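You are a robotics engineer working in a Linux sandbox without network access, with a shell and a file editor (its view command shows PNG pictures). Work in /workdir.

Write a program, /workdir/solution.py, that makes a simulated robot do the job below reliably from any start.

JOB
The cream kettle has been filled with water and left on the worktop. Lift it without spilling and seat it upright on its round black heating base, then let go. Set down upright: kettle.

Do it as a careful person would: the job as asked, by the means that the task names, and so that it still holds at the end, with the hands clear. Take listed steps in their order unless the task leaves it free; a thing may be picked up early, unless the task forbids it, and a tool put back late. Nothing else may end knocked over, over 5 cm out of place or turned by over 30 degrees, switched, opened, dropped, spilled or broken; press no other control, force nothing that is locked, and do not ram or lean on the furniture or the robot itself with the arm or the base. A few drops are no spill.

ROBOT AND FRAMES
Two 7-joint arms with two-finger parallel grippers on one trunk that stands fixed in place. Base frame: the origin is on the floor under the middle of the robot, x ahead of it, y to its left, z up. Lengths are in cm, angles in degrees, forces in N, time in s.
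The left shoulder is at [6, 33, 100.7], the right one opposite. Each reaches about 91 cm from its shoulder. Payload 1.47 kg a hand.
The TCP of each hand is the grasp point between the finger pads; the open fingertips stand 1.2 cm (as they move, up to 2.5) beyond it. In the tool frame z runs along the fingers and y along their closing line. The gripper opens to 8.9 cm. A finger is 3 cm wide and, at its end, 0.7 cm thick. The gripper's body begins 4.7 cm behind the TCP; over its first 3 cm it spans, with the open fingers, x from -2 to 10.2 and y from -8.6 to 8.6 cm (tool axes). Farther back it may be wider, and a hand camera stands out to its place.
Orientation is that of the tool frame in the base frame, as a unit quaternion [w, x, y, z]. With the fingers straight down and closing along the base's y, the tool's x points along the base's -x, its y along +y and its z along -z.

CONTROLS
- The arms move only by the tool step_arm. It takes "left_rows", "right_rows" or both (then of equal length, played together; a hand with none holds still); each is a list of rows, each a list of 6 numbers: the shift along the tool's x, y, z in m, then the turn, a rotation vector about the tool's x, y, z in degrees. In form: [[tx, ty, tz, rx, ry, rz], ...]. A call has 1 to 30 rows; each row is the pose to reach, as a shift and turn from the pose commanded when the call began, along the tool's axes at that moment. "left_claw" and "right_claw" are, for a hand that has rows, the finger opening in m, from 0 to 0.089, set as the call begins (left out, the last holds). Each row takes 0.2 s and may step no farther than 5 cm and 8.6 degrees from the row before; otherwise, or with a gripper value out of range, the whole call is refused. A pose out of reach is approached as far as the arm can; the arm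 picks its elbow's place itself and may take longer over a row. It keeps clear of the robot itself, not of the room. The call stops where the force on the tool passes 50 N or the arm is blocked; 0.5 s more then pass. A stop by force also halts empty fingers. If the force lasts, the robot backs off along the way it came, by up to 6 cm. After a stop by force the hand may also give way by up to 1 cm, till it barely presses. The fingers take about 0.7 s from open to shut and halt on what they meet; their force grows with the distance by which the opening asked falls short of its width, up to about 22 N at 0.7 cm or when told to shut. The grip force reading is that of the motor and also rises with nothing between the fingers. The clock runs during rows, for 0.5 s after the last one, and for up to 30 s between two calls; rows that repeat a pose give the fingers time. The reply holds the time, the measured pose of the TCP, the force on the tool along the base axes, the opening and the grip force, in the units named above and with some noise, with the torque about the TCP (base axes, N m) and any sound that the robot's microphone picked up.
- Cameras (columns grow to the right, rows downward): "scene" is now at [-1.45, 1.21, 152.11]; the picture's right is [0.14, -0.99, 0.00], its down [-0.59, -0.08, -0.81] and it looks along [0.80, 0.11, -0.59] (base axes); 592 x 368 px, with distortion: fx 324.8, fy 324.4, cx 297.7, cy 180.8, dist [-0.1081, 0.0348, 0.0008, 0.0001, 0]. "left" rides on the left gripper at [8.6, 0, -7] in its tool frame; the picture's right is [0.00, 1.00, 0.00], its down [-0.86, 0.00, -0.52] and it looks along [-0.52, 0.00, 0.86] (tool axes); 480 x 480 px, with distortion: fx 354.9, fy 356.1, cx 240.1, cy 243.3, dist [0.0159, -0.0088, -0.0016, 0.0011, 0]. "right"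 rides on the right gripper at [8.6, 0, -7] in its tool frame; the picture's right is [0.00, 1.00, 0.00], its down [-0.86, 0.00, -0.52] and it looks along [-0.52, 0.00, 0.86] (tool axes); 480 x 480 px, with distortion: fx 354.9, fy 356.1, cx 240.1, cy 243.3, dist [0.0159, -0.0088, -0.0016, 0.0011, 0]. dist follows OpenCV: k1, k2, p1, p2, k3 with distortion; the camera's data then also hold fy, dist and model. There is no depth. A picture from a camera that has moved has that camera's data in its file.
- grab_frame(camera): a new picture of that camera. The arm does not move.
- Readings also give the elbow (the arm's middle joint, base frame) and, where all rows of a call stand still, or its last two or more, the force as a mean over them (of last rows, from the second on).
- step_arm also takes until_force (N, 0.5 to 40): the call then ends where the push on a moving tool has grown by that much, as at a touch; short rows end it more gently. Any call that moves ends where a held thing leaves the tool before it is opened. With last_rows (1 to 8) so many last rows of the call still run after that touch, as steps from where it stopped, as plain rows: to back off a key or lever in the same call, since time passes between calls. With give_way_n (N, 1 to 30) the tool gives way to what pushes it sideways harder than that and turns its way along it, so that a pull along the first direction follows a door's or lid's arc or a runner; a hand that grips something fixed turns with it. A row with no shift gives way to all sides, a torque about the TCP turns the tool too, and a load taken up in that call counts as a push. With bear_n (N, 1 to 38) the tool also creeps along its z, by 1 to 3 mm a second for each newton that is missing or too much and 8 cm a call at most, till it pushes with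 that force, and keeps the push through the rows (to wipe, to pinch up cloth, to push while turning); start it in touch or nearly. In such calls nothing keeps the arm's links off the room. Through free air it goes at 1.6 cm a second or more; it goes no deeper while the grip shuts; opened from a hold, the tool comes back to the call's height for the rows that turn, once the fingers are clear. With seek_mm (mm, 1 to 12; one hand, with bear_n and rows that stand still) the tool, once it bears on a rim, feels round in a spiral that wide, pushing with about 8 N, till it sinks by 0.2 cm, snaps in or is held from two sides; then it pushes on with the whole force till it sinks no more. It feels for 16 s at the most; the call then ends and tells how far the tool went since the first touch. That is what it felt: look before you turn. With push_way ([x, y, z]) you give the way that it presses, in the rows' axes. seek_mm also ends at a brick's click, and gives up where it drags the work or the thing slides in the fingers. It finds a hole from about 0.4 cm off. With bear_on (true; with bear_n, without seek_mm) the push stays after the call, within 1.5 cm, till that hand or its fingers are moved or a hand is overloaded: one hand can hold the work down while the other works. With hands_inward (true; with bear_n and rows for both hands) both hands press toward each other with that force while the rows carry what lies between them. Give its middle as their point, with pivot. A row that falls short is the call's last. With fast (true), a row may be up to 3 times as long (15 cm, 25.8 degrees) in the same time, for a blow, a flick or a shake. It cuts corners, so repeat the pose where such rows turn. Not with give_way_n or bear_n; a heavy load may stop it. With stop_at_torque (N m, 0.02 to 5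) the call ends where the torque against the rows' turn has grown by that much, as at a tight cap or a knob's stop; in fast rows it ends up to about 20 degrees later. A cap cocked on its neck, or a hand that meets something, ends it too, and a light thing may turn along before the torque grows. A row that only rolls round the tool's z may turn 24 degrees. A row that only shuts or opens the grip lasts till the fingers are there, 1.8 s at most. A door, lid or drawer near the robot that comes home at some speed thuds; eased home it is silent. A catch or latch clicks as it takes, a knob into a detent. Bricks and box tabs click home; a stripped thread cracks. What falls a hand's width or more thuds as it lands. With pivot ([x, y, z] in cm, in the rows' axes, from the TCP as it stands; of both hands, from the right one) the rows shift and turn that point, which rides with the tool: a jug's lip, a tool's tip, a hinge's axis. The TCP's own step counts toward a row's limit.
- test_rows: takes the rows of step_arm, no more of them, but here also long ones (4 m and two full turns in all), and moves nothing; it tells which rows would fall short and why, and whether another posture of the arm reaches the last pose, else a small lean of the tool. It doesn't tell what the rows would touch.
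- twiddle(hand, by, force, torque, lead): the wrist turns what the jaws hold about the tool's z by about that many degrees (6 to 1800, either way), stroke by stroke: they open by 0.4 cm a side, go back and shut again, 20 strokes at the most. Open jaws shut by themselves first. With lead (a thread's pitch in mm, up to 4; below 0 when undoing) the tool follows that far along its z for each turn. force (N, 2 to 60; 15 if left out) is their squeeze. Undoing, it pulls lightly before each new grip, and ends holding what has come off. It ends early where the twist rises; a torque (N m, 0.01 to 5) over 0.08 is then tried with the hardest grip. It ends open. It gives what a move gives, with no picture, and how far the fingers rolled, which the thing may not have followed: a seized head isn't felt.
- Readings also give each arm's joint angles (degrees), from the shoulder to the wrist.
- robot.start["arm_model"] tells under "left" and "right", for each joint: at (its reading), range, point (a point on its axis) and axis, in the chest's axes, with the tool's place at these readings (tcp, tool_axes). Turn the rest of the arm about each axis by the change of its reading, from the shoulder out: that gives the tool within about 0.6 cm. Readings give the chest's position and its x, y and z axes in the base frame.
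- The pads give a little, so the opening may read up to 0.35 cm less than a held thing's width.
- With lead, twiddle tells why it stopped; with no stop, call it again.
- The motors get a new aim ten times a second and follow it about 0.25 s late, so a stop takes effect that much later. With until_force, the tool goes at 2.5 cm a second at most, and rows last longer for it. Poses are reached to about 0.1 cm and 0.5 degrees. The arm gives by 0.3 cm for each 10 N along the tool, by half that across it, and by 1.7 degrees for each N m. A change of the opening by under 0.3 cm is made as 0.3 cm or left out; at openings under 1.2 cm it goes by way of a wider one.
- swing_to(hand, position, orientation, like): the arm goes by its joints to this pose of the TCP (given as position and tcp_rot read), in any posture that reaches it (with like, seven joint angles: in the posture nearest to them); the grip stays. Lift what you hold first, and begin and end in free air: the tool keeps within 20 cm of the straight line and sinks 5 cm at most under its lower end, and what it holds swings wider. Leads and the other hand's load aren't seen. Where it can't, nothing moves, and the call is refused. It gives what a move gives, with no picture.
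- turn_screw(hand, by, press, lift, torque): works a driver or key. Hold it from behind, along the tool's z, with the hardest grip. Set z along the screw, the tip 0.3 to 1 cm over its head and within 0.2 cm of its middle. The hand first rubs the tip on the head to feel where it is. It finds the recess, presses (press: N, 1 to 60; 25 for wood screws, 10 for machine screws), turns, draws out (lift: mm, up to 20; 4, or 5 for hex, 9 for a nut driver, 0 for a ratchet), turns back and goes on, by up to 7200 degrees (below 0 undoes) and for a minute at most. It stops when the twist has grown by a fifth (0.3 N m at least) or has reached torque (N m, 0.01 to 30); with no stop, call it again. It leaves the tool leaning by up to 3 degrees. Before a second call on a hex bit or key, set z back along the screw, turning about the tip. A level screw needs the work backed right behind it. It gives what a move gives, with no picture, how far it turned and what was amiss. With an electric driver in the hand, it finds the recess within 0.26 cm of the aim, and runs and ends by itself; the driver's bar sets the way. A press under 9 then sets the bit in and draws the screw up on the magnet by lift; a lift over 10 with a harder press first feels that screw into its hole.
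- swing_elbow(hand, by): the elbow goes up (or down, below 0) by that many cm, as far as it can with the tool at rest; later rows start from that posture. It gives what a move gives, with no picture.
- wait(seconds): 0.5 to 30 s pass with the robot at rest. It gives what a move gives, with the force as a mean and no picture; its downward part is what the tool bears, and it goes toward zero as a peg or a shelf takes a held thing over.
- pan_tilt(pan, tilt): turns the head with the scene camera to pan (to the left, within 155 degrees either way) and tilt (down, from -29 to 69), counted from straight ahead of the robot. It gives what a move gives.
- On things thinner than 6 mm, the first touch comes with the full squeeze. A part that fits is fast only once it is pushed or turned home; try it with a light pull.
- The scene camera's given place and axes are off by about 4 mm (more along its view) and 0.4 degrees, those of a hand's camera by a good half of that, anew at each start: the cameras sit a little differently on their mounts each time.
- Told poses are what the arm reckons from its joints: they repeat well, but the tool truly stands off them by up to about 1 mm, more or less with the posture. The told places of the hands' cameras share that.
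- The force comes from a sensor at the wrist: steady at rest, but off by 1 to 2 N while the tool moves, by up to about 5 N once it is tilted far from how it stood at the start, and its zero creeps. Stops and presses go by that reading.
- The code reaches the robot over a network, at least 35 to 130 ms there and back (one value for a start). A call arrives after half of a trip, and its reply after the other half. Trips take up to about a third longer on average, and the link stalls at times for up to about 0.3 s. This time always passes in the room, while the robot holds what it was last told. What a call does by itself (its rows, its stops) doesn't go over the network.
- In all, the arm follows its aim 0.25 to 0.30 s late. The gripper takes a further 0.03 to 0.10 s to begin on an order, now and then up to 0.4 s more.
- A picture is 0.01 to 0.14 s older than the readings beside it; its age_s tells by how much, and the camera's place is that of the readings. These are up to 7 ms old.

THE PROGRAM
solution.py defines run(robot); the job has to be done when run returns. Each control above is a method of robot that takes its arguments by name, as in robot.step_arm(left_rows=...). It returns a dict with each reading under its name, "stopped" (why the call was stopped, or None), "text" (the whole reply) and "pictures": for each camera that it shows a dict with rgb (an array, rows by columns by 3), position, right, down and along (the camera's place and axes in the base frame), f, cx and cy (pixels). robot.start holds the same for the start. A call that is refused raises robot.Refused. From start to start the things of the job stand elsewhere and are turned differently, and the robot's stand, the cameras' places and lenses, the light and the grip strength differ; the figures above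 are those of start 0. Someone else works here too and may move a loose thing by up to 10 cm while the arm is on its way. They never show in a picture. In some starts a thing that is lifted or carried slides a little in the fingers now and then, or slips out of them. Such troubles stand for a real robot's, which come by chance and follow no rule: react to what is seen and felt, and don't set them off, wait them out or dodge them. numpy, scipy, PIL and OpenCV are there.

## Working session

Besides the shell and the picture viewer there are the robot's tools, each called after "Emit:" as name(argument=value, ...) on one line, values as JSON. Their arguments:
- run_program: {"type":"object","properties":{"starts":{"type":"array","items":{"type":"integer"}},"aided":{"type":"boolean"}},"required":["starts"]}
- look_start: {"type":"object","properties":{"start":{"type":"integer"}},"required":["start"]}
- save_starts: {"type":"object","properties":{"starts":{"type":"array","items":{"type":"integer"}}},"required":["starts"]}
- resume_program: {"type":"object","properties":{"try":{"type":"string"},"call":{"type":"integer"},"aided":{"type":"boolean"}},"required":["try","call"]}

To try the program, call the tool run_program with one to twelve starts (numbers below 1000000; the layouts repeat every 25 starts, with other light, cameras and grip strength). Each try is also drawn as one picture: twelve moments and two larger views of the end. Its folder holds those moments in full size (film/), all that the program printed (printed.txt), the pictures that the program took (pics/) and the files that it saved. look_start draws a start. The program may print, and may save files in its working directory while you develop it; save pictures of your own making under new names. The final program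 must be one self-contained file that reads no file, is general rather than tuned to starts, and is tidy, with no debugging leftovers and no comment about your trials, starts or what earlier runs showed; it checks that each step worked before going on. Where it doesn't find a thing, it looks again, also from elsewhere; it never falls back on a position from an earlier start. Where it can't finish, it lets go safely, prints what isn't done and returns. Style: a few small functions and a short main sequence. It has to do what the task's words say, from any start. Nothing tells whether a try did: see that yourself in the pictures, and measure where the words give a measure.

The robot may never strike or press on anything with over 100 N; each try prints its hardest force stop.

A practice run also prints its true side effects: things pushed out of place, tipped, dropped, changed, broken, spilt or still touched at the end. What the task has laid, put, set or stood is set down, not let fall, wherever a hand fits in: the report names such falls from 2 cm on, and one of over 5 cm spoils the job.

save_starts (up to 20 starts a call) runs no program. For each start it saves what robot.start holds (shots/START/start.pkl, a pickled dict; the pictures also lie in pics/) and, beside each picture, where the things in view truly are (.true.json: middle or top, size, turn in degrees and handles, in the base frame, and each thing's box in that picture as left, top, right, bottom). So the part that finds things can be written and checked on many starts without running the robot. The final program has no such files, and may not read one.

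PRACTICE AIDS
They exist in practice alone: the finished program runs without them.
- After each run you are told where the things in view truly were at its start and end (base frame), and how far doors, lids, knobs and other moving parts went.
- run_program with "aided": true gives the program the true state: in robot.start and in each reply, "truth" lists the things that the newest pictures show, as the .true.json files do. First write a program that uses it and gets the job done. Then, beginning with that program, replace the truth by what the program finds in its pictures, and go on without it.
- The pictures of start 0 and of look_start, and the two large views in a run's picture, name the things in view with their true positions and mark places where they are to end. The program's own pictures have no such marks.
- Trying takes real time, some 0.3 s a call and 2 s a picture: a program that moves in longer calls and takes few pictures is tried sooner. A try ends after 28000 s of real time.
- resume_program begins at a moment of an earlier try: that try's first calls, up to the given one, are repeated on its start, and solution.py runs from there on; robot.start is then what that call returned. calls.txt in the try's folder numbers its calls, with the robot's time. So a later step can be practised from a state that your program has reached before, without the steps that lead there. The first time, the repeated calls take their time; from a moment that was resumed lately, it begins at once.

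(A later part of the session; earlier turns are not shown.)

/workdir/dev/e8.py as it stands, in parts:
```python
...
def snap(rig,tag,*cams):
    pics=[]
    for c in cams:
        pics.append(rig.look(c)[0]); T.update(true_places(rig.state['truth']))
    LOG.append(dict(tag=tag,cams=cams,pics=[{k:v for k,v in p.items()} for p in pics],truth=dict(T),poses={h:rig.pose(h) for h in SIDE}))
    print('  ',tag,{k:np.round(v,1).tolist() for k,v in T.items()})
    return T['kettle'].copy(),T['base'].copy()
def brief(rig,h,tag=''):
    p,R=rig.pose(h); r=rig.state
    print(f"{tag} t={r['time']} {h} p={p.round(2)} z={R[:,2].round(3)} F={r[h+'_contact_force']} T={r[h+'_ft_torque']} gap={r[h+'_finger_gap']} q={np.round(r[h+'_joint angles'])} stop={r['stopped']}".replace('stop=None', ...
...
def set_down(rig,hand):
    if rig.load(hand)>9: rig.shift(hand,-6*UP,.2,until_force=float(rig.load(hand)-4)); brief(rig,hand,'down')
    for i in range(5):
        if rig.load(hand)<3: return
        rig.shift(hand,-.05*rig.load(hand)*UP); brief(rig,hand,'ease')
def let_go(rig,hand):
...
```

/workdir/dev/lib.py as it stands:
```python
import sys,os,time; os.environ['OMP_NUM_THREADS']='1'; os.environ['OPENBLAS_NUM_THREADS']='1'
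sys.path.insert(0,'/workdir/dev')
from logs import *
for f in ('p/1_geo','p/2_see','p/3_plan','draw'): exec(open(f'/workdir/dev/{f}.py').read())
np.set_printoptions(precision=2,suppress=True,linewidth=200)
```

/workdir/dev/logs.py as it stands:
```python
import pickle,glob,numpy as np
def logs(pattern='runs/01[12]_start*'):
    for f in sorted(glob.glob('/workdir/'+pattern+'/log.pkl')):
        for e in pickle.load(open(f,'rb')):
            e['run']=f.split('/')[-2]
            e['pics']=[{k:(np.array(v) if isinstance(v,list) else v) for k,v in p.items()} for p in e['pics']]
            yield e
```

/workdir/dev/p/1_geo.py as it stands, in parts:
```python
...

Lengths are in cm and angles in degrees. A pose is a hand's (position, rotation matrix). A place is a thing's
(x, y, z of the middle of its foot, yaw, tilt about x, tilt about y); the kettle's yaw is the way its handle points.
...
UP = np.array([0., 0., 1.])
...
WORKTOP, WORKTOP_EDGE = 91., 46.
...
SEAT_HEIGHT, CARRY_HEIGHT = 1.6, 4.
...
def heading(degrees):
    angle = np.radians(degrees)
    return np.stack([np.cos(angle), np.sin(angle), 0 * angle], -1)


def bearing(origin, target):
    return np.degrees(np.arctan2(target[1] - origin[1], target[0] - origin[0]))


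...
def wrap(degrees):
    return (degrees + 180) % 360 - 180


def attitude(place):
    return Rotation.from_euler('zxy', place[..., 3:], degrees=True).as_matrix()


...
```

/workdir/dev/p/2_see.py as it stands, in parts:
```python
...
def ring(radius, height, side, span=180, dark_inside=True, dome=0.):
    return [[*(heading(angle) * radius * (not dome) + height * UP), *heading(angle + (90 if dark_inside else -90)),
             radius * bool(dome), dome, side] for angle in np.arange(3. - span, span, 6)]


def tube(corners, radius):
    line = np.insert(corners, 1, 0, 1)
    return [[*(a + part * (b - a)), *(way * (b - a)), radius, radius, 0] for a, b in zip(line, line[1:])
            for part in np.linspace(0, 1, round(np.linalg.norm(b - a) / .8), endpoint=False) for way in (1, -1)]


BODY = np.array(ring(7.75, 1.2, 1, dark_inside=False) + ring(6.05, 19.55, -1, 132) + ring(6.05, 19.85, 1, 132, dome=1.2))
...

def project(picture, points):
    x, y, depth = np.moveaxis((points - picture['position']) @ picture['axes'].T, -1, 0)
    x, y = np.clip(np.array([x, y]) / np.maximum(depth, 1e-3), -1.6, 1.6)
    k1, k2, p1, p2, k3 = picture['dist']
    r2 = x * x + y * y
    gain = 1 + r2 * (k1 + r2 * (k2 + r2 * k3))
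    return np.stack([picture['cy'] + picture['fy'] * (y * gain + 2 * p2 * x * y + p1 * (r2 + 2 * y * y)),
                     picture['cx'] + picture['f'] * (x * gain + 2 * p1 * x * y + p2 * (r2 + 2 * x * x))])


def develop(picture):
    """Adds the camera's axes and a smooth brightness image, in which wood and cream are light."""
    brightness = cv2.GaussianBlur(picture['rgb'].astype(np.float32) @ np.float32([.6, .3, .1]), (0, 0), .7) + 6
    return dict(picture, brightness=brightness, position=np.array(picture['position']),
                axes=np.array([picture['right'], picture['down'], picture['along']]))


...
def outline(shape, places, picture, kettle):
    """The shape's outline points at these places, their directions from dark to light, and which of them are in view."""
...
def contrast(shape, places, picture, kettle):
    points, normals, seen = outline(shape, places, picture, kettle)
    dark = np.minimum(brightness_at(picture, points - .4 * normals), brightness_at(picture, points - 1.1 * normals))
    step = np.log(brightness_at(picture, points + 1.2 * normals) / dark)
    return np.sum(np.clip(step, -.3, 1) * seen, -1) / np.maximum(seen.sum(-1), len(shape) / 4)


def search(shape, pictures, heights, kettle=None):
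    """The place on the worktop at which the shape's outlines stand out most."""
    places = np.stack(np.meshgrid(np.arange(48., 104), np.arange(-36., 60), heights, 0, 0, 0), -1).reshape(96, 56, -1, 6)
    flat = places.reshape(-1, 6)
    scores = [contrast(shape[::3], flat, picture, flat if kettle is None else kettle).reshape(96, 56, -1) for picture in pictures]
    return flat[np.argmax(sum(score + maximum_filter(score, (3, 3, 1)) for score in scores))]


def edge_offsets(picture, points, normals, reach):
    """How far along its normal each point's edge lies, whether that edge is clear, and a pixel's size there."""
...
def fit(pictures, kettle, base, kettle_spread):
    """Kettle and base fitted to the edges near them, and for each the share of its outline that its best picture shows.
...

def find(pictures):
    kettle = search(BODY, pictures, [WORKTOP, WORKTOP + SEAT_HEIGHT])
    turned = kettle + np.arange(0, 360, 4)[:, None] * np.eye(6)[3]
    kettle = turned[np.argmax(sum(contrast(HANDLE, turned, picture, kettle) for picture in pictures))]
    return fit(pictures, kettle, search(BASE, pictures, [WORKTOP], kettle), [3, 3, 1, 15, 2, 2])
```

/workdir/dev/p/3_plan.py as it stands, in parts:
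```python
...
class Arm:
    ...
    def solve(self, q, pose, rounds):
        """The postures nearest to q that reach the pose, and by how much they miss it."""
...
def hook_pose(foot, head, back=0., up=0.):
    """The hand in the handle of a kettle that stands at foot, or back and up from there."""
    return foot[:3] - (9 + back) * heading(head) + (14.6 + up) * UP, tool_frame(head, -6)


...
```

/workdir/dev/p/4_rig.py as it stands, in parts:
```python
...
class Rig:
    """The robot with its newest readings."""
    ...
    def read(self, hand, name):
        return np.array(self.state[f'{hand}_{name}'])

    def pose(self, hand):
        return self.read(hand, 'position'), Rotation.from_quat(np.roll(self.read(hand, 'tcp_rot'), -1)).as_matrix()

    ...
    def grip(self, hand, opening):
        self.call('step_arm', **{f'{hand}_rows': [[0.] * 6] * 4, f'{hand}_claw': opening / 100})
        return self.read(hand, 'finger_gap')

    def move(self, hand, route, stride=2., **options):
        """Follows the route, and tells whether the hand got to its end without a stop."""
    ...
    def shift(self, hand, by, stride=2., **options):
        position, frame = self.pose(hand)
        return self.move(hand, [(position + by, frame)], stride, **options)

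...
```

```bash
cd /workdir; cat > dev/calib.py <<'EOF'
import sys; sys.path.insert(0,'/workdir/dev')
from lib import *
names='footr footh lowr lowh domer domeh domec tube baser baseh botr both'.split()
C0=np.array([(7, 17.85), (9.5, 18.1), (11.1, 17.4), (11.95, 15.8), (12.5, 7), (12, 5.3), (10.5, 4.4), (8.4, 3.9)])
v0=np.r_[7.75,1.2,6.05,19.55,6.05,19.85,1.2,1.16,8.95,2.3,8.95,.1,C0.ravel(),0]
cnt=[round(np.linalg.norm(b-a)/.8) for a,b in zip(C0,C0[1:])]
def shapes(v):
    line=np.insert(v[12:28].reshape(8,2),1,0,1)
    H=[[*(a+p*(b-a)),*(w*(b-a)),v[7],v[7],0] for a,b,n in zip(line,line[1:],cnt) for p in np.linspace(0,1,n,endpoint=False) for w in(1,-1)]
    return np.array(ring(v[0],v[1],1,dark_inside=False)+ring(v[2],v[3],-1,132)+ring(v[4],v[5],1,132,dome=v[6])+H),np.array(ring(v[8],v[9],1)+ring(v[10],v[11],-1))
views=[]
for e in logs('runs/01[123]_start*'):
    k,b=e['truth']['kettle'],e['truth']['base']
    if e['truth']['btilt']!=0: b=None
    if np.abs(k[4:]).max()>0 or e['tag'] in('lifted','near','down'): k=None if e['tag']!='near' or b is None else k
    if e['run'].endswith('start0') and e['truth']['kettle'][0]>80: continue
    if e['run'].endswith('start1') and e['tag']=='survey' and sum(v[0]==e['run'] for v in views)>8: continue
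    for c,p in zip(e['cams'],e['pics']):
        if k is not None: views.append([e['run'],e['tag'],c,develop(p),k,b,np.zeros(6)])
print(len(views))
v=v0.copy(); sp=np.r_[np.full(12,.3),np.full(16,.3),1.]
for it,reach in enumerate((1,.6,.4,.3,.2,.2)):
    S=shapes(v); D=[shapes(v+.01*np.eye(29)[i]) for i in range(28)]
    A=np.diag(1/sp**2); g=-(v-v0)/sp**2; keep=[]; res={}
    for view in views:
        run,tag,c,p,k,b,ch=view
        p=dict(p,position=p['position']+ch[:3],axes=p['axes']@attitude(ch).T); J=[];K=[];r=[]
        for t,place in enumerate((k,b)):
            if place is None or (t==0 and tag=='near'): continue
            P,N,seen=outline(S[t],place,p,k); o,clear,px=edge_offsets(p,P,N,reach); o=o+v[28]*px
            w=(seen&clear)/(.1+1.5*px+reach/2)/np.sqrt(1+(o/(reach/2+px))**4)
            J.append(np.array([np.sum((outline(d[t],place,p,k)[0]-P)*N,1)*100 for d in D]+[-px]).T*w[:,None])
            K.append(-np.hstack([N,np.radians(np.cross(P-p['position'],N)[:,[2,0,1]])])*w[:,None]); r.append(o*w)
        J,K,r=np.vstack(J),np.vstack(K),np.concatenate(r)
        s=np.r_[[.2]*3,[.2]*3]*(1.6 if c=='scene' else 1); Hc=K.T@K+np.diag(1/s**2); gc=K.T@r-ch/s**2; B=J.T@K
        A+=J.T@J-B@np.linalg.solve(Hc,B.T); g+=J.T@r-B@np.linalg.solve(Hc,gc); keep.append((view,Hc,gc,B))
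    dv=np.linalg.solve(A,g) if it else np.zeros(29); v+=dv
    for view,Hc,gc,B in keep: view[6]+=np.linalg.solve(Hc,gc-B.T@dv)
    print(dict(zip(names,v.round(2).tolist())),v[12:28].round(2).tolist(),v[28].round(2))
print(np.sqrt(np.diag(np.linalg.inv(A))))
for c in('scene','left','right'): a=np.array([x[6] for x in views if x[2]==c]); print(c,a.mean(0),a.std(0))
EOF
python dev/calib.py
```

```text
273
{'footr': 7.75, 'footh': 1.2, 'lowr': 6.05, 'lowh': 19.55, 'domer': 6.05, 'domeh': 19.85, 'domec': 1.2, 'tube': 1.16, 'baser': 8.95, 'baseh': 2.3, 'botr': 8.95, 'both': 0.1} [7.0, 17.85, 9.5, 18.1, 11.1, 17.4, 11.95, 15.8, 12.5, 7.0, 12.0, 5.3, 10.5, 4.4, 8.4, 3.9] 0.0
{'footr': 7.67, 'footh': 1.61, 'lowr': 5.86, 'lowh': 19.58, 'domer': 5.87, 'domeh': 20.11, 'domec': 0.8, 'tube': 1.11, 'baser': 9.03, 'baseh': 2.29, 'botr': 9.03, 'both': 0.33} [6.99, 17.98, 9.4, 18.19, 10.89, 17.65, 11.9, 16.11, 12.41, 7.23, 11.95, 5.71, 10.58, 4.63, 8.35, 4.09] 0.04
{'footr': 7.67, 'footh': 1.66, 'lowr': 5.82, 'lowh': 19.57, 'domer': 5.83, 'domeh': 20.13, 'domec': 0.71, 'tube': 1.1, 'baser': 9.02, 'baseh': 2.31, 'botr': 9.03, 'both': 0.35} [6.99, 17.99, 9.4, 18.21, 10.8, 17.71, 11.9, 16.27, 12.43, 7.31, 12.0, 5.85, 10.7, 4.72, 8.35, 4.09] 0.04
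{'footr': 7.68, 'footh': 1.68, 'lowr': 5.82, 'lowh': 19.57, 'domer': 5.82, 'domeh': 20.14, 'domec': 0.68, 'tube': 1.1, 'baser': 9.02, 'baseh': 2.32, 'botr': 9.02, 'both': 0.34} [6.99, 17.99, 9.38, 18.22, 10.75, 17.74, 11.9, 16.35, 12.44, 7.36, 12.04, 5.94, 10.76, 4.76, 8.35, 4.08] 0.05
{'footr': 7.68, 'footh': 1.68, 'lowr': 5.81, 'lowh': 19.56, 'domer': 5.81, 'domeh': 20.14, 'domec': 0.66, 'tube': 1.1, 'baser': 9.01, 'baseh': 2.33, 'botr': 9.01, 'both': 0.33} [6.99, 18.0, 9.38, 18.22, 10.71, 17.77, 11.9, 16.41, 12.45, 7.39, 12.08, 6.0, 10.82, 4.78, 8.35, 4.07] 0.05
{'footr': 7.68, 'footh': 1.69, 'lowr': 5.81, 'lowh': 19.56, 'domer': 5.81, 'domeh': 20.14, 'domec': 0.65, 'tube': 1.1, 'baser': 9.0, 'baseh': 2.33, 'botr': 9.0, 'both': 0.32} [6.99, 18.0, 9.38, 18.22, 10.69, 17.77, 11.9, 16.43, 12.45, 7.41, 12.08, 6.04, 10.86, 4.8, 8.35, 4.06] 0.05
[0.02 0.04 0.02 0.03 0.02 0.04 0.08 0.01 0.02 0.04 0.02 0.04 0.3  0.05 0.15 0.05 0.12 0.12 0.03 0.13 0.03 0.14 0.11 0.13 0.17 0.08 0.29 0.12 0.04]
scene [ 0.01 -0.05  0.01 -0.03 -0.03  0.02] [0.18 0.13 0.14 0.15 0.14 0.15]
left [ 0.02 -0.06  0.03 -0.01 -0.06  0.01] [0.11 0.13 0.1  0.1  0.08 0.13]
right [ 0.04 -0.05 -0.04 -0.03 -0.04 -0.  ] [0.1  0.13 0.09 0.11 0.11 0.08]
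```

```bash
cd /workdir; python - <<'EOF'
s=open('dev/p/2_see.py').read()
a=s.index('BODY = '); b=s.index('def project')
s=s[:a]+'''BODY = np.array(ring(7.7, 1.7, 1, dark_inside=False) + ring(5.8, 19.55, -1, 132) + ring(5.8, 20.15, 1, 132, dome=.65))
HANDLE = np.array(tube([(7, 18), (9.4, 18.2), (10.7, 17.8), (11.9, 16.4), (12.45, 7.4), (12.1, 6), (10.9, 4.8), (8.4, 4.05)], 1.1))
KETTLE = np.vstack([BODY, HANDLE])
BASE = np.array(ring(9, 2.3, 1) + ring(9, .3, -1))


'''+s[b:]
open('dev/p/2_see.py','w').write(s)
EOF
cat > /tmp/a.py <<'EOF'
import sys; sys.path.insert(0,'/workdir/dev')
from lib import *
rng=np.random.default_rng(0); R={}
for e in logs('runs/01[123]_start*'):
    K,B=e['truth']['kettle'],e['truth']['base']; P=[develop(p) for p in e['pics']]; tag=e['tag']
    if tag=='survey':
        k,b,s=find(P); R.setdefault((tag,3),[]).append((e['run'],k-K,b-B,s)); continue
    if tag=='close': continue
    for n in range(1,len(P)+1):
        held=tag in('near','down','final','lifted')
        k0=K+rng.normal(0,1,6)*([.7,.7,.5,2,1,1] if held else [.7,.7,0,2,0,0]); b0=B+rng.normal(0,1,6)*[.7,.7,0,0,0,0]
        k,b,s=fit(P[:n],k0,b0,[3,3,1,15,2,2] if held else [3,3,.3,15,1,1]); R.setdefault((tag,n),[]).append((e['run'],k-K,b-B,s))
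for key,L in R.items():
    dk=np.array([x[1] for x in L]); dk[:,3]=wrap(dk[:,3]); db=np.array([x[2] for x in L]); s=np.array([x[3] for x in L])
    print(key,len(L),'kettle mean',np.median(dk,0),'max',np.abs(dk).max(0),'sup',s.min(0),np.median(s,0))
    if key[0] in('near','down','final') and key[1]==1:
        for x in L: print('      ',x[0],'diff',(x[1]-x[2])[:3],'k',x[1],'b',x[2][:3],np.array(x[3]))
EOF
python /tmp/a.py
```

```text
('survey', 3) 39 kettle mean [ 0.06  0.21  0.   -0.05 -0.06 -0.48] max [0.79 1.04 0.73 1.54 4.73 2.88] sup [0.58 0.41] [0.88 1.  ]
('turn entry', 1) 9 kettle mean [-0.02  0.04  0.03 -0.02  0.   -0.13] max [0.45 0.53 0.11 0.92 0.22 0.25] sup [0.65 0.  ] [0.76 0.88]
('turn sight', 1) 9 kettle mean [-0.06  0.04  0.01  0.1  -0.05 -0.14] max [0.43 0.53 0.12 0.83 0.26 0.26] sup [0.48 0.  ] [0.66 0.6 ]
('turn sight', 2) 9 kettle mean [ 0.06  0.09  0.03 -0.03 -0.09 -0.19] max [0.53 0.47 0.17 0.55 0.35 0.37] sup [0.78 0.77] [0.83 0.85]
('turn sight', 3) 9 kettle mean [ 0.11  0.11  0.03  0.04 -0.12 -0.27] max [0.66 0.42 0.21 0.65 0.31 0.48] sup [0.85 0.93] [0.88 0.97]
('entry', 1) 10 kettle mean [-0.12  0.09  0.04 -0.18  0.01 -0.08] max [0.34 1.13 0.17 0.66 0.16 0.18] sup [0.88 0.  ] [0.91 0.42]
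('sight', 1) 10 kettle mean [-0.05  0.   -0.01 -0.18 -0.09 -0.03] max [0.39 0.92 0.16 0.85 0.41 0.33] sup [0.83 0.  ] [0.87 0.  ]
('sight', 2) 10 kettle mean [-0.04  0.17  0.02 -0.14 -0.08 -0.06] max [ 0.41  0.85  0.11 13.26  0.41  0.31] sup [0.79 0.57] [0.87 0.93]
('sight', 3) 10 kettle mean [-0.02  0.18  0.01 -0.1  -0.04 -0.12] max [0.41 0.56 0.13 0.94 0.31 0.44] sup [0.84 0.57] [0.9  0.94]
('prehook', 1) 10 kettle mean [-0.01 -0.    0.02  0.01 -0.03  0.05] max [0.32 0.81 0.18 4.95 0.47 0.4 ] sup [0.53 0.  ] [0.84 0.  ]
('prehook', 2) 10 kettle mean [-0.02  0.15  0.03 -0.09 -0.03  0.01] max [0.34 0.75 0.17 1.02 0.59 0.21] sup [0.75 0.57] [0.86 0.9 ]
('lifted', 1) 10 kettle mean [-0.09  0.35  0.31  0.69  0.01 -0.73] max [ 0.89  1.15  0.59 10.37  0.74  1.16] sup [0.6  0.43] [0.78 0.85]
('lifted', 2) 10 kettle mean [ 0.14  0.32  0.02 -0.27  0.14 -0.3 ] max [ 0.56  0.97  0.28 10.07  1.14  1.37] sup [0.67 0.43] [0.88 0.86]
('near', 1) 10 kettle mean [-0.02  0.1   0.09 -0.02 -0.63 -0.13] max [0.55 0.87 0.31 0.78 1.7  0.81] sup [0.76 0.46] [0.79 0.74]
       011_start10 diff [-0.62  0.35  0.13] k [-0.07 -0.03  0.12 -0.71 -0.93  0.27] b [ 0.55 -0.38 -0.  ] [0.76 0.63]
       011_start6 diff [-0.01  0.52  0.3 ] k [ 0.47  0.87  0.31  0.08  0.27 -0.25] b [0.48 0.35 0.01] [0.81 0.84]
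       012_start0 diff [-0.08 -0.28  0.12] k [-0.14 -0.84  0.14 -0.13 -1.16  0.81] b [-0.06 -0.57  0.02] [0.78 0.68]
       012_start2 diff [-0.75  0.29  0.19] k [ 0.19 -0.4   0.2  -0.5  -0.85 -0.12] b [ 0.94 -0.69  0.  ] [0.79 0.62]
       012_start3 diff [-0.09  0.01  0.03] k [-0.5  -0.57  0.04 -0.61 -1.7   0.41] b [-0.41 -0.58  0.01] [0.77 0.6 ]
       012_start4 diff [ 0.47  0.14 -0.25] k [-0.11  0.84 -0.25  0.09  0.32 -0.13] b [-0.58  0.7   0.  ] [0.81 0.79]
       012_start5 diff [0.19 0.23 0.08] k [ 0.03  0.23  0.07  0.78  0.25 -0.67] b [-0.16 -0.   -0.01] [0.78 0.82]
       012_start7 diff [ 0.47  0.16 -0.18] k [ 0.55  0.39 -0.18  0.21  0.16 -0.63] b [0.08 0.23 0.  ] [0.82 0.87]
       012_start8 diff [ 0.26  0.24 -0.  ] k [-0.08  0.55 -0.   -0.52 -0.85 -0.67] b [-0.34  0.31  0.  ] [0.8  0.79]
       012_start9 diff [ 0.06 -0.    0.12] k [ 0.12 -0.84  0.12  0.66 -0.41  0.12] b [ 0.06 -0.84  0.  ] [0.77 0.46]
('near', 2) 10 kettle mean [ 0.07  0.05  0.16  0.06 -0.39 -0.39] max [0.52 0.92 0.24 1.12 1.63 0.95] sup [0.77 0.58] [0.8  0.84]
('near', 3) 10 kettle mean [ 0.13  0.15  0.05 -0.17 -0.24  0.08] max [0.52 0.78 0.29 1.29 1.42 1.31] sup [0.84 0.58] [0.9  0.82]
('down', 1) 9 kettle mean [-0.    0.27  0.24  0.26  0.08 -0.35] max [0.55 0.9  0.47 1.66 0.99 1.12] sup [0.78 0.58] [0.79 0.81]
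       011_start10 diff [-0.21 -0.4   0.25] k [-0.09  0.03  0.24 -1.66 -0.93  0.17] b [ 0.13  0.43 -0.  ] [0.83 0.58]
       011_start6 diff [0.1  0.62 0.45] k [ 0.55  0.9   0.47  0.26  0.08 -1.12] b [0.45 0.27 0.02] [0.81 0.86]
       012_start2 diff [-0.31  0.25  0.22] k [ 0.16 -0.34  0.24 -1.65 -0.59 -0.31] b [ 0.46 -0.6   0.03] [0.79 0.63]
       012_start3 diff [ 0.04 -0.29  0.15] k [-0.4  -0.3   0.15 -1.22 -0.95  0.08] b [-0.44 -0.02 -0.  ] [0.79 0.64]
       012_start4 diff [0.12 0.28 0.12] k [-0.13  0.89  0.1   1.38  0.18 -0.78] b [-0.25  0.61 -0.02] [0.78 0.92]
       012_start5 diff [ 0.13  0.28 -0.08] k [-0.    0.3  -0.09  1.5   0.84 -0.35] b [-0.14  0.02 -0.01] [0.79 0.81]
       012_start7 diff [ 0.18  0.01 -0.26] k [ 0.41  0.27 -0.28  0.37  0.48 -0.21] b [ 0.22  0.27 -0.02] [0.81 0.86]
       012_start8 diff [-0.07  0.51  0.3 ] k [-0.19  0.73  0.29  1.24  0.16 -0.71] b [-0.11  0.22 -0.01] [0.84 0.83]
       012_start9 diff [ 0.1  -0.45  0.31] k [ 0.2  -0.81  0.31 -1.3  -0.99 -0.71] b [ 0.1  -0.37  0.  ] [0.79 0.61]
('final', 1) 9 kettle mean [ 0.01  0.24  0.02  0.54  0.54 -0.26] max [0.51 0.92 0.37 1.94 1.2  0.54] sup [0.83 0.64] [0.93 0.8 ]
       011_start10 diff [-0.11 -0.38  0.2 ] k [ 0.01 -0.01  0.19 -1.94 -1.2   0.01] b [ 0.12  0.37 -0.01] [0.83 0.65]
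       011_start6 diff [-0.08  0.72  0.35] k [ 0.37  0.92  0.37  0.68  0.92 -0.29] b [0.45 0.2  0.01] [0.92 0.83]
       012_start2 diff [-0.23 -0.45  0.25] k [ 0.05 -0.48  0.26 -1.01 -0.91  0.46] b [ 0.28 -0.04  0.01] [0.93 0.7 ]
       012_start3 diff [ 0.03 -0.24  0.01] k [-0.51 -0.25  0.01  0.05 -0.57  0.51] b [-0.54 -0.01 -0.01] [0.94 0.72]
       012_start4 diff [ 0.17  0.26 -0.14] k [-0.02  0.86 -0.16  1.02  0.82 -0.54] b [-0.19  0.6  -0.03] [0.93 0.83]
       012_start5 diff [ 0.1   0.2  -0.16] k [-0.02  0.24 -0.17  1.33  0.91  0.09] b [-0.13  0.04 -0.01] [0.93 0.84]
       012_start7 diff [ 0.16  0.25 -0.1 ] k [ 0.47  0.37 -0.11  0.54  0.54 -0.39] b [ 0.31  0.12 -0.01] [0.93 0.8 ]
       012_start8 diff [0.03 0.43 0.03] k [-0.17  0.67  0.02  0.89  0.67 -0.38] b [-0.2   0.24 -0.01] [0.94 0.83]
       012_start9 diff [ 0.09 -0.32  0.22] k [ 0.12 -0.75  0.22 -0.04 -0.43 -0.26] b [ 0.02 -0.43 -0.  ] [0.93 0.64]
('final', 2) 9 kettle mean [ 0.03  0.2   0.08 -0.04 -0.22 -0.01] max [0.57 0.68 0.2  0.66 0.79 0.22] sup [0.88 0.5 ] [0.91 0.84]
('final', 3) 9 kettle mean [ 0.07  0.19  0.09  0.04 -0.18 -0.15] max [0.59 0.69 0.21 5.16 0.58 0.57] sup [0.69 0.83] [0.91 0.87]
```

```bash
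cd /workdir; cat > /tmp/a.py <<'EOF'
import sys; sys.path.insert(0,'/workdir/dev')
from lib import *
for e in logs('runs/01[123]_start*'):
    K,B=e['truth']['kettle'],e['truth']['base']; P=[develop(p) for p in e['pics']]; tag=e['tag']
    if tag in('entry','sight','prehook','turn sight','final','close'):
        for c,p in zip(e['cams'],P):
            if c=='scene': continue
            k,b,s=fit([p],K,B,[3,3,.01,15,.01,.01])
            a=heading(bearing(p['position'],K if tag!='close' else B)); l=np.cross(UP,a); d=(k-K)[:3]; db=(b-B)[:3]
            print(e['run'],f'{tag:10s} {c:5s} dist {np.linalg.norm(K[:3]+10*UP-p["position"]):.0f}','kettle along/left',np.array([d@a,d@l]),'base',np.array([db@a,db@l]),np.array(s))
EOF
python /tmp/a.py | grep -E "start(6|9|4|5|3) "
```

```text
011_start6 turn sight left  dist 28 kettle along/left [-0.34 -0.35] base [-0.69 -0.2 ] [0.49 0.97]
011_start6 turn sight right dist 66 kettle along/left [0.08 0.36] base [0.33 0.27] [0.79 0.93]
011_start6 entry      right dist 45 kettle along/left [0.55 0.27] base [0. 0.] [0.9 0. ]
011_start6 sight      right dist 34 kettle along/left [0.58 0.22] base [0. 0.] [0.83 0.  ]
011_start6 sight      left  dist 69 kettle along/left [-0.57  0.45] base [0.07 0.58] [0.82 0.93]
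011_start6 prehook    right dist 28 kettle along/left [0.58 0.15] base [0. 0.] [0.75 0.  ]
011_start6 prehook    left  dist 69 kettle along/left [-0.57  0.45] base [0.08 0.58] [0.69 0.92]
011_start6 final      left  dist 51 kettle along/left [-0.32  0.68] base [-0.19  0.49] [0.92 0.78]
011_start6 final      right dist 53 kettle along/left [0.46 0.48] base [0.22 0.4 ] [0.71 0.73]
012_start3 turn sight left  dist 28 kettle along/left [ 0.3 -0.3] base [ 0.07 -0.6 ] [0.63 0.97]
012_start3 turn sight right dist 77 kettle along/left [-0.48  0.69] base [-0.21  0.57] [0.8  0.82]
012_start3 entry      left  dist 45 kettle along/left [-0.1  -0.19] base [-0.58 -0.89] [0.91 1.  ]
012_start3 sight      left  dist 34 kettle along/left [ 0.09 -0.2 ] base [-0.29 -0.77] [0.94 0.8 ]
012_start3 sight      right dist 75 kettle along/left [-0.48  0.46] base [-0.16  0.55] [0.78 0.82]
012_start3 prehook    left  dist 28 kettle along/left [ 0.17 -0.11] base [-0.34 -0.78] [0.89 0.6 ]
012_start3 prehook    right dist 75 kettle along/left [-0.42  0.47] base [-0.08  0.52] [0.78 0.82]
012_start3 final      right dist 50 kettle along/left [-0.51  0.18] base [-0.5   0.37] [0.94 0.72]
012_start3 final      left  dist 54 kettle along/left [ 0.01 -0.39] base [-0.11 -0.3 ] [0.83 0.92]
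012_start4 turn sight left  dist 30 kettle along/left [-0.05  0.06] base [-0.45  0.02] [0.9  0.97]
012_start4 turn sight right dist 74 kettle along/left [-0.26 -0.11] base [ 0.04 -0.23] [0.82 0.9 ]
012_start4 entry      right dist 45 kettle along/left [0.17 0.02] base [0. 0.] [0.92 0.  ]
012_start4 sight      right dist 34 kettle along/left [0.09 0.01] base [0. 0.] [0.82 0.  ]
012_start4 sight      left  dist 67 kettle along/left [-0.98  0.09] base [-0.73 -0.06] [0.65 0.57]
012_start4 prehook    right dist 28 kettle along/left [ 0.07 -0.03] base [0. 0.] [0.8 0. ]
012_start4 prehook    left  dist 67 kettle along/left [-0.96  0.07] base [-0.67 -0.06] [0.63 0.57]
012_start4 final      left  dist 50 kettle along/left [-0.74  0.26] base [-0.55  0.1 ] [0.94 0.83]
012_start4 final      right dist 52 kettle along/left [ 0.11 -0.11] base [-0.08 -0.23] [0.82 0.8 ]
012_start5 turn sight left  dist 27 kettle along/left [0.27 0.29] base [0. 0.] [0.54 0.  ]
012_start5 turn sight right dist 69 kettle along/left [0.28 0.33] base [0.23 0.05] [0.84 0.8 ]
012_start5 entry      right dist 45 kettle along/left [0.46 0.29] base [0. 0.] [0.87 0.  ]
012_start5 sight      right dist 34 kettle along/left [0.31 0.21] base [0. 0.] [0.86 0.  ]
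012_start5 sight      left  dist 65 kettle along/left [-0.35 -0.07] base [ 0.26 -0.  ] [0.88 1.  ]
012_start5 prehook    right dist 28 kettle along/left [0.22 0.17] base [0. 0.] [0.86 0.  ]
012_start5 prehook    left  dist 65 kettle along/left [-0.38 -0.08] base [ 0.17 -0.03] [0.78 1.  ]
012_start5 final      left  dist 51 kettle along/left [-0.2   0.06] base [-0.06 -0.1 ] [0.93 0.86]
012_start5 final      right dist 55 kettle along/left [0.34 0.27] base [0.13 0.28] [0.79 0.73]
012_start9 turn sight left  dist 27 kettle along/left [0.04 0.21] base [0. 0.] [0.66 0.  ]
012_start9 turn sight right dist 94 kettle along/left [-0.06 -0.37] base [-0.46 -0.31] [0.87 0.77]
012_start9 entry      left  dist 45 kettle along/left [0.38 0.06] base [0.48 0.07] [0.9 1. ]
012_start9 sight      left  dist 34 kettle along/left [0.42 0.02] base [0. 0.] [0.89 0.  ]
012_start9 sight      right dist 93 kettle along/left [-0.51 -0.52] base [-0.52 -0.3 ] [0.85 0.8 ]
012_start9 prehook    left  dist 28 kettle along/left [0.39 0.02] base [0. 0.] [0.9 0. ]
012_start9 prehook    right dist 93 kettle along/left [-0.5  -0.52] base [-0.51 -0.31] [0.82 0.75]
012_start9 final      right dist 51 kettle along/left [-0.4  -0.48] base [-0.52 -0.34] [0.93 0.64]
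012_start9 final      left  dist 55 kettle along/left [ 0.56 -0.02] base [ 0.41 -0.01] [0.83 0.89]
013_start5 close      right dist 47 kettle along/left [-0.35 -0.57] base [0.16 0.19] [0.14 0.82]
013_start5 close      right dist 45 kettle along/left [0. 0.] base [0.06 0.18] [0.   0.78]
013_start5 close      right dist 35 kettle along/left [0. 0.] base [-0.08  0.17] [0.   0.82]
```

```bash
cd /workdir; python - <<'EOF'
s=open('dev/p/2_see.py').read()
a=s.index('def find(pictures)')
s=s[:a]+'''def find_kettle(pictures):
    kettle = search(BODY, pictures, [WORKTOP, WORKTOP + SEAT_HEIGHT])
    turned = kettle + np.arange(0, 360, 3)[:, None] * np.eye(6)[3]
    return turned[np.argmax(sum(contrast(HANDLE, turned, picture, kettle) for picture in pictures))]


'''
open('dev/p/2_see.py','w').write(s)
EOF
cat > /tmp/a.py <<'EOF'
import sys; sys.path.insert(0,'/workdir/dev')
from lib import *
rng=np.random.default_rng(0); R={}
for e in logs('runs/01[12]_start*'):
    K,B=e['truth']['kettle'],e['truth']['base']; P=[develop(p) for p in e['pics']]; tag=e['tag']
    if tag in('turn sight','sight','prehook','final'):
        k0=find_kettle(P); b0=search(BASE,P,[WORKTOP],k0); k,b,s=fit(P,k0,b0,[3,3,1,15,1,1])
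    elif tag in('near','down'):
        P=P[:2]; k0=K+rng.normal(0,1,6)*[.3,.3,.2,2,1,1]; b0=search(BASE,P,[WORKTOP],k0); k,b,s=fit(P,k0,b0,[1,1,.3,5,2,2])
    else: continue
    d=k-K; d[3]=wrap(d[3]); d0=k0-K; d0[3]=wrap(d0[3])
    R.setdefault(tag,[]).append(f"{e['run']:12s} {d0[:4]} {(b0-B)[:2]} -> {d} {(b-B)[:2]} diff {(d-b+B)[:2]} {np.array(s)}")
for t,L in R.items(): print(t); print('\n'.join(L))
EOF
python /tmp/a.py
```

```text
turn sight
011_start10  [ 0.91  0.78  0.   -2.  ] [-0.2  0.4] -> [ 0.14  0.26  0.34  0.23 -0.04 -0.33] [0.01 0.3 ] diff [ 0.13 -0.04] [0.91 0.93]
011_start6   [-0.12 -0.12  0.    6.  ] [0.2 1.2] -> [-0.24  0.42 -0.11 -0.64  0.06 -0.06] [0.06 0.58] diff [-0.3  -0.17] [0.89 0.97]
012_start0   [ 0.21 -0.5   0.    0.  ] [ 0.2 -0.8] -> [ 0.14  0.14  0.05  0.23 -0.22 -0.3 ] [ 0.47 -0.1 ] diff [-0.33  0.23] [0.87 1.  ]
012_start1   [-0.25  0.81  0.   -5.  ] [-0.3  0.3] -> [-0.13  0.12 -0.23  0.11 -0.18 -0.18] [0.28 0.14] diff [-0.4  -0.02] [0.88 1.  ]
012_start2   [0.99 0.07 0.   3.  ] [-0.2  0.4] -> [ 0.13 -0.04  0.11  0.06 -0.13 -0.29] [0.09 0.28] diff [ 0.04 -0.32] [0.85 0.93]
012_start3   [-0.25 -0.84  0.    1.  ] [-0.1 -0.6] -> [-0.65 -0.25  0.05 -0.58  0.12  0.06] [-0.55 -0.14] diff [-0.09 -0.11] [0.86 0.97]
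012_start4   [ 1.33 -0.23  0.   -5.  ] [-0.7 -0.3] -> [ 0.17 -0.19  0.07 -0.13 -0.31 -0.5 ] [ 0.01 -0.1 ] diff [ 0.16 -0.09] [0.89 0.97]
012_start5   [ 0.7   1.19  0.   -7.  ] [-0.2  0.4] -> [-0.31  0.2   0.26  0.21 -0.16  0.13] [0.25 0.31] diff [-0.56 -0.11] [0.88 0.93]
012_start9   [ 0.93  0.66  0.   -1.  ] [ 0.8 -0.6] -> [ 0.29  0.11  0.05 -0.28 -0.13 -0.3 ] [ 0.15 -0.26] diff [0.14 0.37] [0.86 0.93]
sight
011_start10  [0.28 0.8  0.   5.  ] [-1.2  0.4] -> [-0.06  0.19  0.14 -0.23  0.15 -0.06] [-0.2   0.32] diff [ 0.15 -0.12] [0.95 0.96]
011_start6   [-0.03  0.    0.   -3.  ] [0.2 0.2] -> [-0.2   0.56 -0.13  0.08 -0.3  -0.05] [-0.13  0.42] diff [-0.07  0.15] [0.88 0.93]
012_start0   [ 0.76 -0.01  0.    3.  ] [1.2 0.2] -> [ 0.2  -0.3   0.12 -0.15 -0.   -0.17] [ 0.6  -0.03] diff [-0.39 -0.27] [0.9 1. ]
012_start2   [1.08 0.48 0.   3.  ] [-0.2  0.4] -> [ 0.24  0.03 -0.04  0.1   0.24 -0.18] [0.19 0.2 ] diff [ 0.05 -0.17] [0.83 0.94]
012_start3   [-0.67 -0.01  0.    2.  ] [-1.1 -0.6] -> [-0.42 -0.23 -0.13 -0.95  0.01  0.09] [-0.68 -0.27] diff [0.26 0.04] [0.94 0.95]
012_start4   [ 0.2  0.4  0.  -2. ] [-22.7  31.7] -> [ 0.08  0.15 -0.33  0.48 -0.19 -0.44] [-21.53  31.63] diff [ 21.61 -31.48] [0.9  0.37]
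012_start5   [ 0.12  0.22  0.   -3.  ] [0.8 0.4] -> [-0.1   0.28  0.08 -0.43 -0.29 -0.08] [-0.02  0.2 ] diff [-0.08  0.08] [0.89 1.  ]
012_start7   [ 0.43  1.13  0.   -7.  ] [-0.2  0.5] -> [ 0.02  0.56  0.09  0.27 -0.07 -0.2 ] [-0.04  0.46] diff [0.06 0.1 ] [0.86 0.93]
012_start8   [-0.05  1.1   0.    2.  ] [0.3 0.8] -> [-0.12  0.38 -0.   -0.62 -0.15 -0.07] [0.01 0.07] diff [-0.13  0.31] [0.93 0.73]
012_start9   [0.48 0.   0.   4.  ] [-0.2 -0.6] -> [ 0.42 -0.24  0.02 -0.04  0.11 -0.31] [ 0.25 -0.4 ] diff [0.17 0.16] [0.91 0.93]
prehook
011_start10  [ 0.28 -0.2   0.   -1.  ] [-0.2 -0.6] -> [-0.14  0.07  0.07 -0.27  0.28  0.18] [-0.25  0.19] diff [ 0.11 -0.11] [0.89 0.89]
011_start6   [-0.03  0.    0.    3.  ] [-30.8  24.2] -> [-0.05  0.62  0.01 -0.08 -0.21 -0.04] [-29.18  24.33] diff [ 29.13 -23.71] [0.76 0.34]
012_start0   [-0.24 -0.01  0.   -3.  ] [-34.8  34.2] -> [ 0.08 -0.21 -0.12 -0.13  0.19  0.21] [-34.34  33.93] diff [ 34.43 -34.13] [0.86 0.83]
012_start2   [0.08 0.48 0.   0.  ] [0.8 0.4] -> [ 0.11  0.02 -0.    0.07  0.26  0.03] [0.17 0.2 ] diff [-0.06 -0.18] [0.89 0.97]
012_start3   [-0.67 -0.01  0.   -1.  ] [-1.1 -0.6] -> [-0.33 -0.2  -0.1  -1.03  0.27  0.21] [-0.57 -0.19] diff [ 0.23 -0.01] [0.86 0.82]
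012_start4   [-0.8  0.4  0.   1. ] [-22.7  31.7] -> [-0.19  0.4  -0.29  1.2  -0.61  0.03] [-22.09  31.79] diff [ 21.9  -31.39] [0.72 0.41]
012_start5   [ 0.12  0.22  0.   -6.  ] [-0.2  0.4] -> [-0.2   0.24  0.15 -0.36 -0.31 -0.1 ] [ 0.18 -0.4 ] diff [-0.38  0.63] [0.87 1.  ]
012_start7   [ 0.43  1.13  0.   -7.  ] [-27.2  11.5] -> [ 0.03  0.78  0.08  0.32 -0.43  0.06] [-26.21  11.12] diff [ 26.23 -10.34] [0.78 0.23]
012_start8   [-1.05  0.1   0.    5.  ] [-20.7  25.8] -> [-0.08  0.35 -0.08 -0.51 -0.29 -0.06] [-20.13  25.05] diff [ 20.05 -24.71] [0.83 0.42]
012_start9   [ 0.48 -1.    0.    1.  ] [-34.2  33.4] -> [ 0.36 -0.2  -0.17 -0.03  0.34 -0.  ] [-32.97  33.66] diff [ 33.33 -33.86] [0.88 0.68]
near
011_start10  [ 0.04 -0.04  0.13  0.21] [-1.1  0.6] -> [ 0.04 -0.    0.21 -0.76 -0.67 -0.18] [-2.   1.1] diff [ 2.04 -1.1 ] [0.78 0.47]
011_start6   [-0.7  -0.07 -0.25 -1.46] [-0.8  0.2] -> [ 0.17  0.61 -0.03  0.18 -0.09 -0.37] [-0.1   0.46] diff [0.27 0.15] [0.81 0.94]
012_start0   [ 0.27  0.03 -0.15 -1.84] [ 1.9 -0.3] -> [ 0.05 -0.68  0.03 -0.46 -1.26  0.79] [ 0.2  -0.32] diff [-0.15 -0.36] [0.79 0.74]
012_start2   [-0.3  -0.06 -0.03  1.08] [-1.  -0.1] -> [ 0.12 -0.27  0.02  0.29 -0.64  0.11] [-0.14  0.18] diff [ 0.26 -0.45] [0.79 0.58]
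012_start3   [ 0.4   0.23  0.05 -0.63] [-1.1 -0.6] -> [-0.4  -0.48  0.11  0.38 -0.8   0.41] [-0.53 -0.12] diff [ 0.13 -0.36] [0.75 0.95]
012_start4   [-0.39  0.12  0.09  1.39] [-0.7 -0.3] -> [-0.05  0.55 -0.    0.26 -0.22 -0.81] [-0.43  0.22] diff [0.38 0.33] [0.82 0.79]
012_start5   [ 0.48  0.4   0.13 -4.41] [-0.2  0.4] -> [ 0.14  0.31  0.14 -0.14  0.25 -0.08] [0.05 0.1 ] diff [0.09 0.21] [0.79 0.84]
012_start7   [ 0.01  0.6   0.04 -1.27] [-0.2 -0.5] -> [ 0.47  0.25  0.    0.42  0.2  -0.72] [ 0.12 -0.08] diff [0.36 0.34] [0.82 0.89]
012_start8   [-0.09  0.47 -0.09 -1.47] [-0.7 -0.2] -> [-0.15  0.5   0.01  0.24  0.13 -0.19] [-0.31  0.22] diff [0.15 0.28] [0.8  0.81]
012_start9   [-0.05 -0.32  0.17 -2.56] [-0.2  0.4] -> [ 0.15 -0.83  0.22 -0.82 -1.1  -0.05] [ 0.15 -0.37] diff [ 0.   -0.46] [0.77 0.94]
down
011_start10  [ 0.39  0.28 -0.14 -2.53] [-1.   0.6] -> [ 0.    0.11 -0.02 -1.89 -1.09  0.22] [0.03 0.27] diff [-0.02 -0.16] [0.81 0.57]
011_start6   [ 0.12  0.31 -0.03  2.73] [0.1 1.2] -> [0.38 0.72 0.13 0.32 0.25 0.02] [0.31 0.39] diff [0.07 0.32] [0.79 0.83]
012_start2   [-0.2  -0.04  0.16  2.99] [-1.   0.1] -> [ 0.04 -0.26  0.12 -0.65 -0.91  0.78] [0.2  0.01] diff [-0.16 -0.27] [0.82 0.65]
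012_start3   [ 0.54  0.39  0.07 -2.42] [-1.4 -0.3] -> [-0.26 -0.15  0.02 -1.43 -0.78 -0.16] [-0.45 -0.05] diff [ 0.18 -0.1 ] [0.79 0.64]
012_start4   [-0.13 -0.35  0.35 -0.99] [-0.7  1.7] -> [-0.21  0.66  0.18  0.35 -0.12 -0.22] [-0.21  0.35] diff [-0.   0.3] [0.79 0.92]
012_start5   [ 0.3  -0.19  0.36 -2.64] [-0.5 -0.9] -> [-0.02  0.16  0.23 -0.31 -0.14 -0.28] [-0.   -0.18] diff [-0.02  0.34] [0.79 0.83]
012_start7   [-0.38  0.19  0.12  2.59] [0.8 0.5] -> [0.21 0.3  0.06 0.34 0.01 0.07] [0.26 0.07] diff [-0.05  0.23] [0.79 0.83]
012_start8   [ 0.05 -0.18 -0.27 -2.8 ] [-0.7  0.8] -> [-0.18  0.43 -0.13  0.18  0.18  0.3 ] [-0.18  0.29] diff [0.   0.13] [0.81 0.83]
012_start9   [-0.68  0.12 -0.12  0.22] [ 0.4 -1.4] -> [ 0.03 -0.56 -0.06 -0.62 -0.82  0.15] [-0.15 -0.54] diff [ 0.19 -0.01] [0.81 0.64]
final
011_start10  [-1.17  0.28 -0.   -4.  ] [-1.   0.6] -> [-0.17 -0.01  0.16 -0.18 -0.06  0.07] [-0.05  0.29] diff [-0.12 -0.3 ] [0.91 0.84]
011_start6   [-0.19  1.16 -0.    7.  ] [0.  0.1] -> [ 0.24  0.67  0.06 -0.01  0.07 -0.12] [0.11 0.46] diff [0.13 0.21] [0.91 0.84]
012_start2   [-0.17  0.28 -0.55 -2.  ] [0.  0.1] -> [-0.1  -0.17 -0.01 -0.24 -0.29  1.43] [0.12 0.05] diff [-0.22 -0.23] [0.94 0.95]
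012_start3   [-0.34 -0.04 -0.   -2.  ] [-1.3 -0.3] -> [-0.35 -0.4   0.05 -0.69 -0.3  -0.08] [-0.43 -0.2 ] diff [ 0.08 -0.2 ] [0.94 0.92]
012_start4   [-0.79  0.45 -0.    4.  ] [ 0.3 -0.3] -> [ 0.03  0.16 -0.04  0.04 -0.12 -0.14] [-0.05  0.05] diff [0.08 0.11] [0.89 0.87]
012_start5   [ 0.23  1.12 -0.    4.  ] [0.5 0.1] -> [ 0.09  0.33  0.11  0.42  0.04 -0.07] [0.02 0.19] diff [0.06 0.14] [0.93 0.92]
012_start7   [-0.3   0.36 -0.    0.  ] [0.8 0.5] -> [ 0.53  0.45  0.04  0.22  0.04 -0.29] [0.36 0.31] diff [0.17 0.14] [0.93 0.81]
012_start8   [ 0.2  -0.31 -0.   -8.  ] [ 0.2 -0.2] -> [-0.07  0.35  0.09  0.12  0.02 -0.07] [-0.19  0.22] diff [0.12 0.14] [0.88 0.86]
012_start9   [ 0.38 -0.12 -0.   -1.  ] [ 1.4 -0.4] -> [ 0.32 -0.47  0.18 -0.25 -0.34 -0.14] [ 0.26 -0.35] diff [ 0.07 -0.12] [0.94 0.92]
```

```bash
cd /workdir; cat runs/012_start8/calls.txt | head -24; cat > dev/e11.py <<'EOF'

def run(robot):
    rig=Rig(robot); hand='right'; O='left'
    for along,side,up in ((-.8,0,0),(.8,0,0),(1.5,0,0),(0,.8,0),(0,0,.6),(-.5,0,-.7),(-1.3,0,0)):
        k,_=snap(rig,'before',O); head=k[3]+180
        aim=k[:3]+along*heading(head)+side*heading(head+90)+up*UP
        rig.move(hand,[hook_pose(aim,head,8.5)],**{hand+'_claw':.06}); rig.force_zero[hand]=rig.read(hand,'contact_force')[2]
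        print('TEST',along,side,up)
        rig.move(hand,[hook_pose(aim,head,1.5)],1,until_force=3)
        ok=rig.move(hand,[hook_pose(aim,head)],.2,until_force=3); brief(rig,hand,'in'); print('   along',(rig.pose(hand)[0]-k[:3])@heading(head))
        rig.grip(hand,0); brief(rig,hand,'shut'); snap(rig,'shut',O)
        rig.shift(hand,(4-up)*UP,.7); brief(rig,hand,'lifted'); k2,_=snap(rig,'lifted',O); d=k2[:3]-rig.pose(hand)[0]; print('   rel',round(d@heading(head),2),round(d@heading(head+90),2),round(d[2],2))
        set_down(rig,hand); rig.grip(hand,6); rig.shift(hand,-8*rig.pose(hand)[1][:,2])
EOF
cat dev/p/1_geo.py dev/p/3_plan.py dev/p/4_rig.py dev/e8.py dev/e11.py > solution.py; python - <<'EOF'
s=open('/workdir/solution.py').read()
s=s.replace("return T['kettle'].copy(),T['base'].copy()","return T['kettle'].copy(),T.get('base')").replace("brief(rig,hand,'down')","None").replace("brief(rig,hand,'ease')","None")
open('/workdir/solution.py','w').write(s)
EOF
```

```text
1 1.2 s step_arm
2 2.8 s step_arm
3 4.8 s swing_to
4 7.5 s swing_to
5 8.7 s pan_tilt
6 8.9 s grab_frame
7 9.0 s grab_frame
8 9.1 s grab_frame
9 11.5 s swing_to
10 11.6 s grab_frame
11 13.7 s step_arm
12 13.8 s grab_frame
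13 13.8 s grab_frame
14 13.9 s grab_frame
15 15.5 s step_arm
16 15.5 s grab_frame
17 15.6 s grab_frame
18 19.6 s step_arm
19 21.3 s step_arm
20 23.9 s step_arm
21 23.9 s grab_frame
22 24.0 s grab_frame
23 25.3 s step_arm
24 27.2 s step_arm
```

Emit:
resume_program(try="012_start8", call=15, aided=true)

```text
start 8: the program ran to its end; ended at 158 s after 91 calls; force stops 0; side effects: none; picture: runs/015_start8/film.png
truly, at the start (base frame, cm): kettle middle [60.2, 15.1, 100.8], turned -86.0 degrees; kettle base middle [80.7, -7.8, 92.1], turned -94.0 degrees; kettle lid middle [60.1, 17.9, 110.9], turned to -0.0 degrees (shut 0.0, open 82.0); kettle switch middle [50.7, 12.1, 93.2], turned to -0.0 degrees (shut 0.0, open 14.0)
truly, at the end (base frame, cm): kettle middle [61.3, 11.5, 100.8], turned -84.0 degrees; kettle base middle [80.7, -7.8, 92.1], turned -94.0 degrees; kettle lid middle [61.1, 14.3, 110.9], turned to -0.0 degrees (shut 0.0, open 82.0); kettle switch middle [52.0, 8.1, 93.2], turned to 0.0 degrees (shut 0.0, open 14.0); kettle base cord middle [99.6, 3.1, 94.3]; folded tea towel middle [88.0, 28.0, 91.8], turned -84.0 degrees
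truly, parts that move: kettle lid turns from 0 (shut) to 82 (open) degrees: -0 at the start, -0 to -0 on the way, -0 at the end; kettle switch turns from 0 (shut) to 14 (open) degrees: -0 at the start, -0 to -0 on the way, 0 at the end
6, -0.03] gap=6.05 q=[   5.   33.   16.   95.   98.   75. -130.] 
   along -8.973764439743155
shut t=105.9 right p=[ 60.41   8.01 105.92] z=[-0.035  0.995  0.093] F=[-0.9, 1.3, -1.2] T=[-0.23, -0.03, 0.05] gap=1.33 q=[   5.   33.   16.   95.   98.   75. -130.] 
   shut {'kettle': [60.2, 16.7, 91.0, -88.0, 0.0, 0.0], 'base': [80.7, -7.8, 91.0, 0.0, 0.0, 0.0], 'btilt': 0}
lifted t=107.5 right p=[ 60.44   7.97 109.33] z=[-0.035  0.994  0.101] F=[0.5, 0.4, -13.9] T=[-1.05, -0.11, 0.01] gap=1.33 q=[   5.   30.   17.   94.   98.   74. -127.] 
   lifted {'kettle': [60.2, 16.7, 94.4, -88.0, 0.0, 0.0], 'base': [80.7, -7.8, 91.0, 0.0, 0.0, 0.0], 'btilt': 0}
   rel 8.73 -0.02 -14.93
   before {'kettle': [60.1, 16.7, 91.0, -88.0, 0.0, 0.0], 'base': [80.7, -7.8, 91.0, 0.0, 0.0, 0.0], 'btilt': 0}
TEST -0.5 0 -0.7
in t=123.3 right p=[ 60.37   7.27 104.91] z=[-0.035  0.995  0.095] F=[0.0, 0.1, 0.2] T=[-0.05, -0.05, -0.02] gap=5.98 q=[   4.   33.   17.   96.   97.   75. -132.] 
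   along -9.432786230237893
shut t=125.1 right p=[ 60.31   7.44 104.89] z=[-0.037  0.995  0.097] F=[0.1, 3.0, 0.2] T=[-0.04, -0.07, -0.04] gap=1.67 q=[   4.   33.   17.   96.   97.   75. -132.] 
   shut {'kettle': [60.1, 16.5, 91.0, -88.0, 0.0, 0.0], 'base': [80.7, -7.8, 91.0, 0.0, 0.0, 0.0], 'btilt': 0}
lifted t=127.2 right p=[ 60.3    7.24 109.34] z=[-0.033  0.995  0.089] F=[0.1, 0.2, -13.7] T=[-0.99, -0.13, 0.0] gap=1.56 q=[   4.   29.   17.   95.   97.   74. -126.] 
   lifted {'kettle': [60.1, 14.5, 94.2, -88.0, -6.2, -0.0], 'base': [80.7, -7.8, 91.0, 0.0, 0.0, 0.0], 'btilt': 0}
   rel 7.3 -0.06 -15.15
   before {'kettle': [60.3, 16.0, 91.0, -88.0, 0.0, 0.0], 'base': [80.7, -7.8, 91.0, 0.0, 0.0, 0.0], 'btilt': 0}
TEST -1.3 0 0
in t=145.0 right p=[ 60.58   5.71 105.62] z=[-0.035  0.994  0.107] F=[0.0, 0.0, 0.1] T=[-0.03, -0.06, -0.01] gap=5.98 q=[   2.   33.   18.   97.   97.   77. -130.] 
   along -10.294356311276461
shut t=146.8 right p=[ 60.57   5.83 105.66] z=[-0.036  0.994  0.108] F=[1.0, 2.3, 0.2] T=[-0.02, -0.03, 0.0] gap=2.52 q=[   2.   33.   18.   96.   97.   77. -130.] 
   shut {'kettle': [60.3, 16.0, 91.0, -88.0, 0.0, 0.0], 'base': [80.7, -7.8, 91.0, 0.0, 0.0, 0.0], 'btilt': 0}
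lifted t=148.6 right p=[ 60.57   5.7  109.5 ] z=[-0.034  0.996  0.086] F=[-0.4, -0.3, -10.0] T=[-0.58, -0.02, -0.01] gap=2.48 q=[   2.   29.   18.   96.   96.   76. -126.] 
   lifted {'kettle': [60.3, 11.8, 92.8, -88.0, -13.8, -0.0], 'base': [80.7, -7.8, 91.0, 0.0, 0.0, 0.0], 'btilt': 0}
   rel 6.08 0.05 -16.71
```

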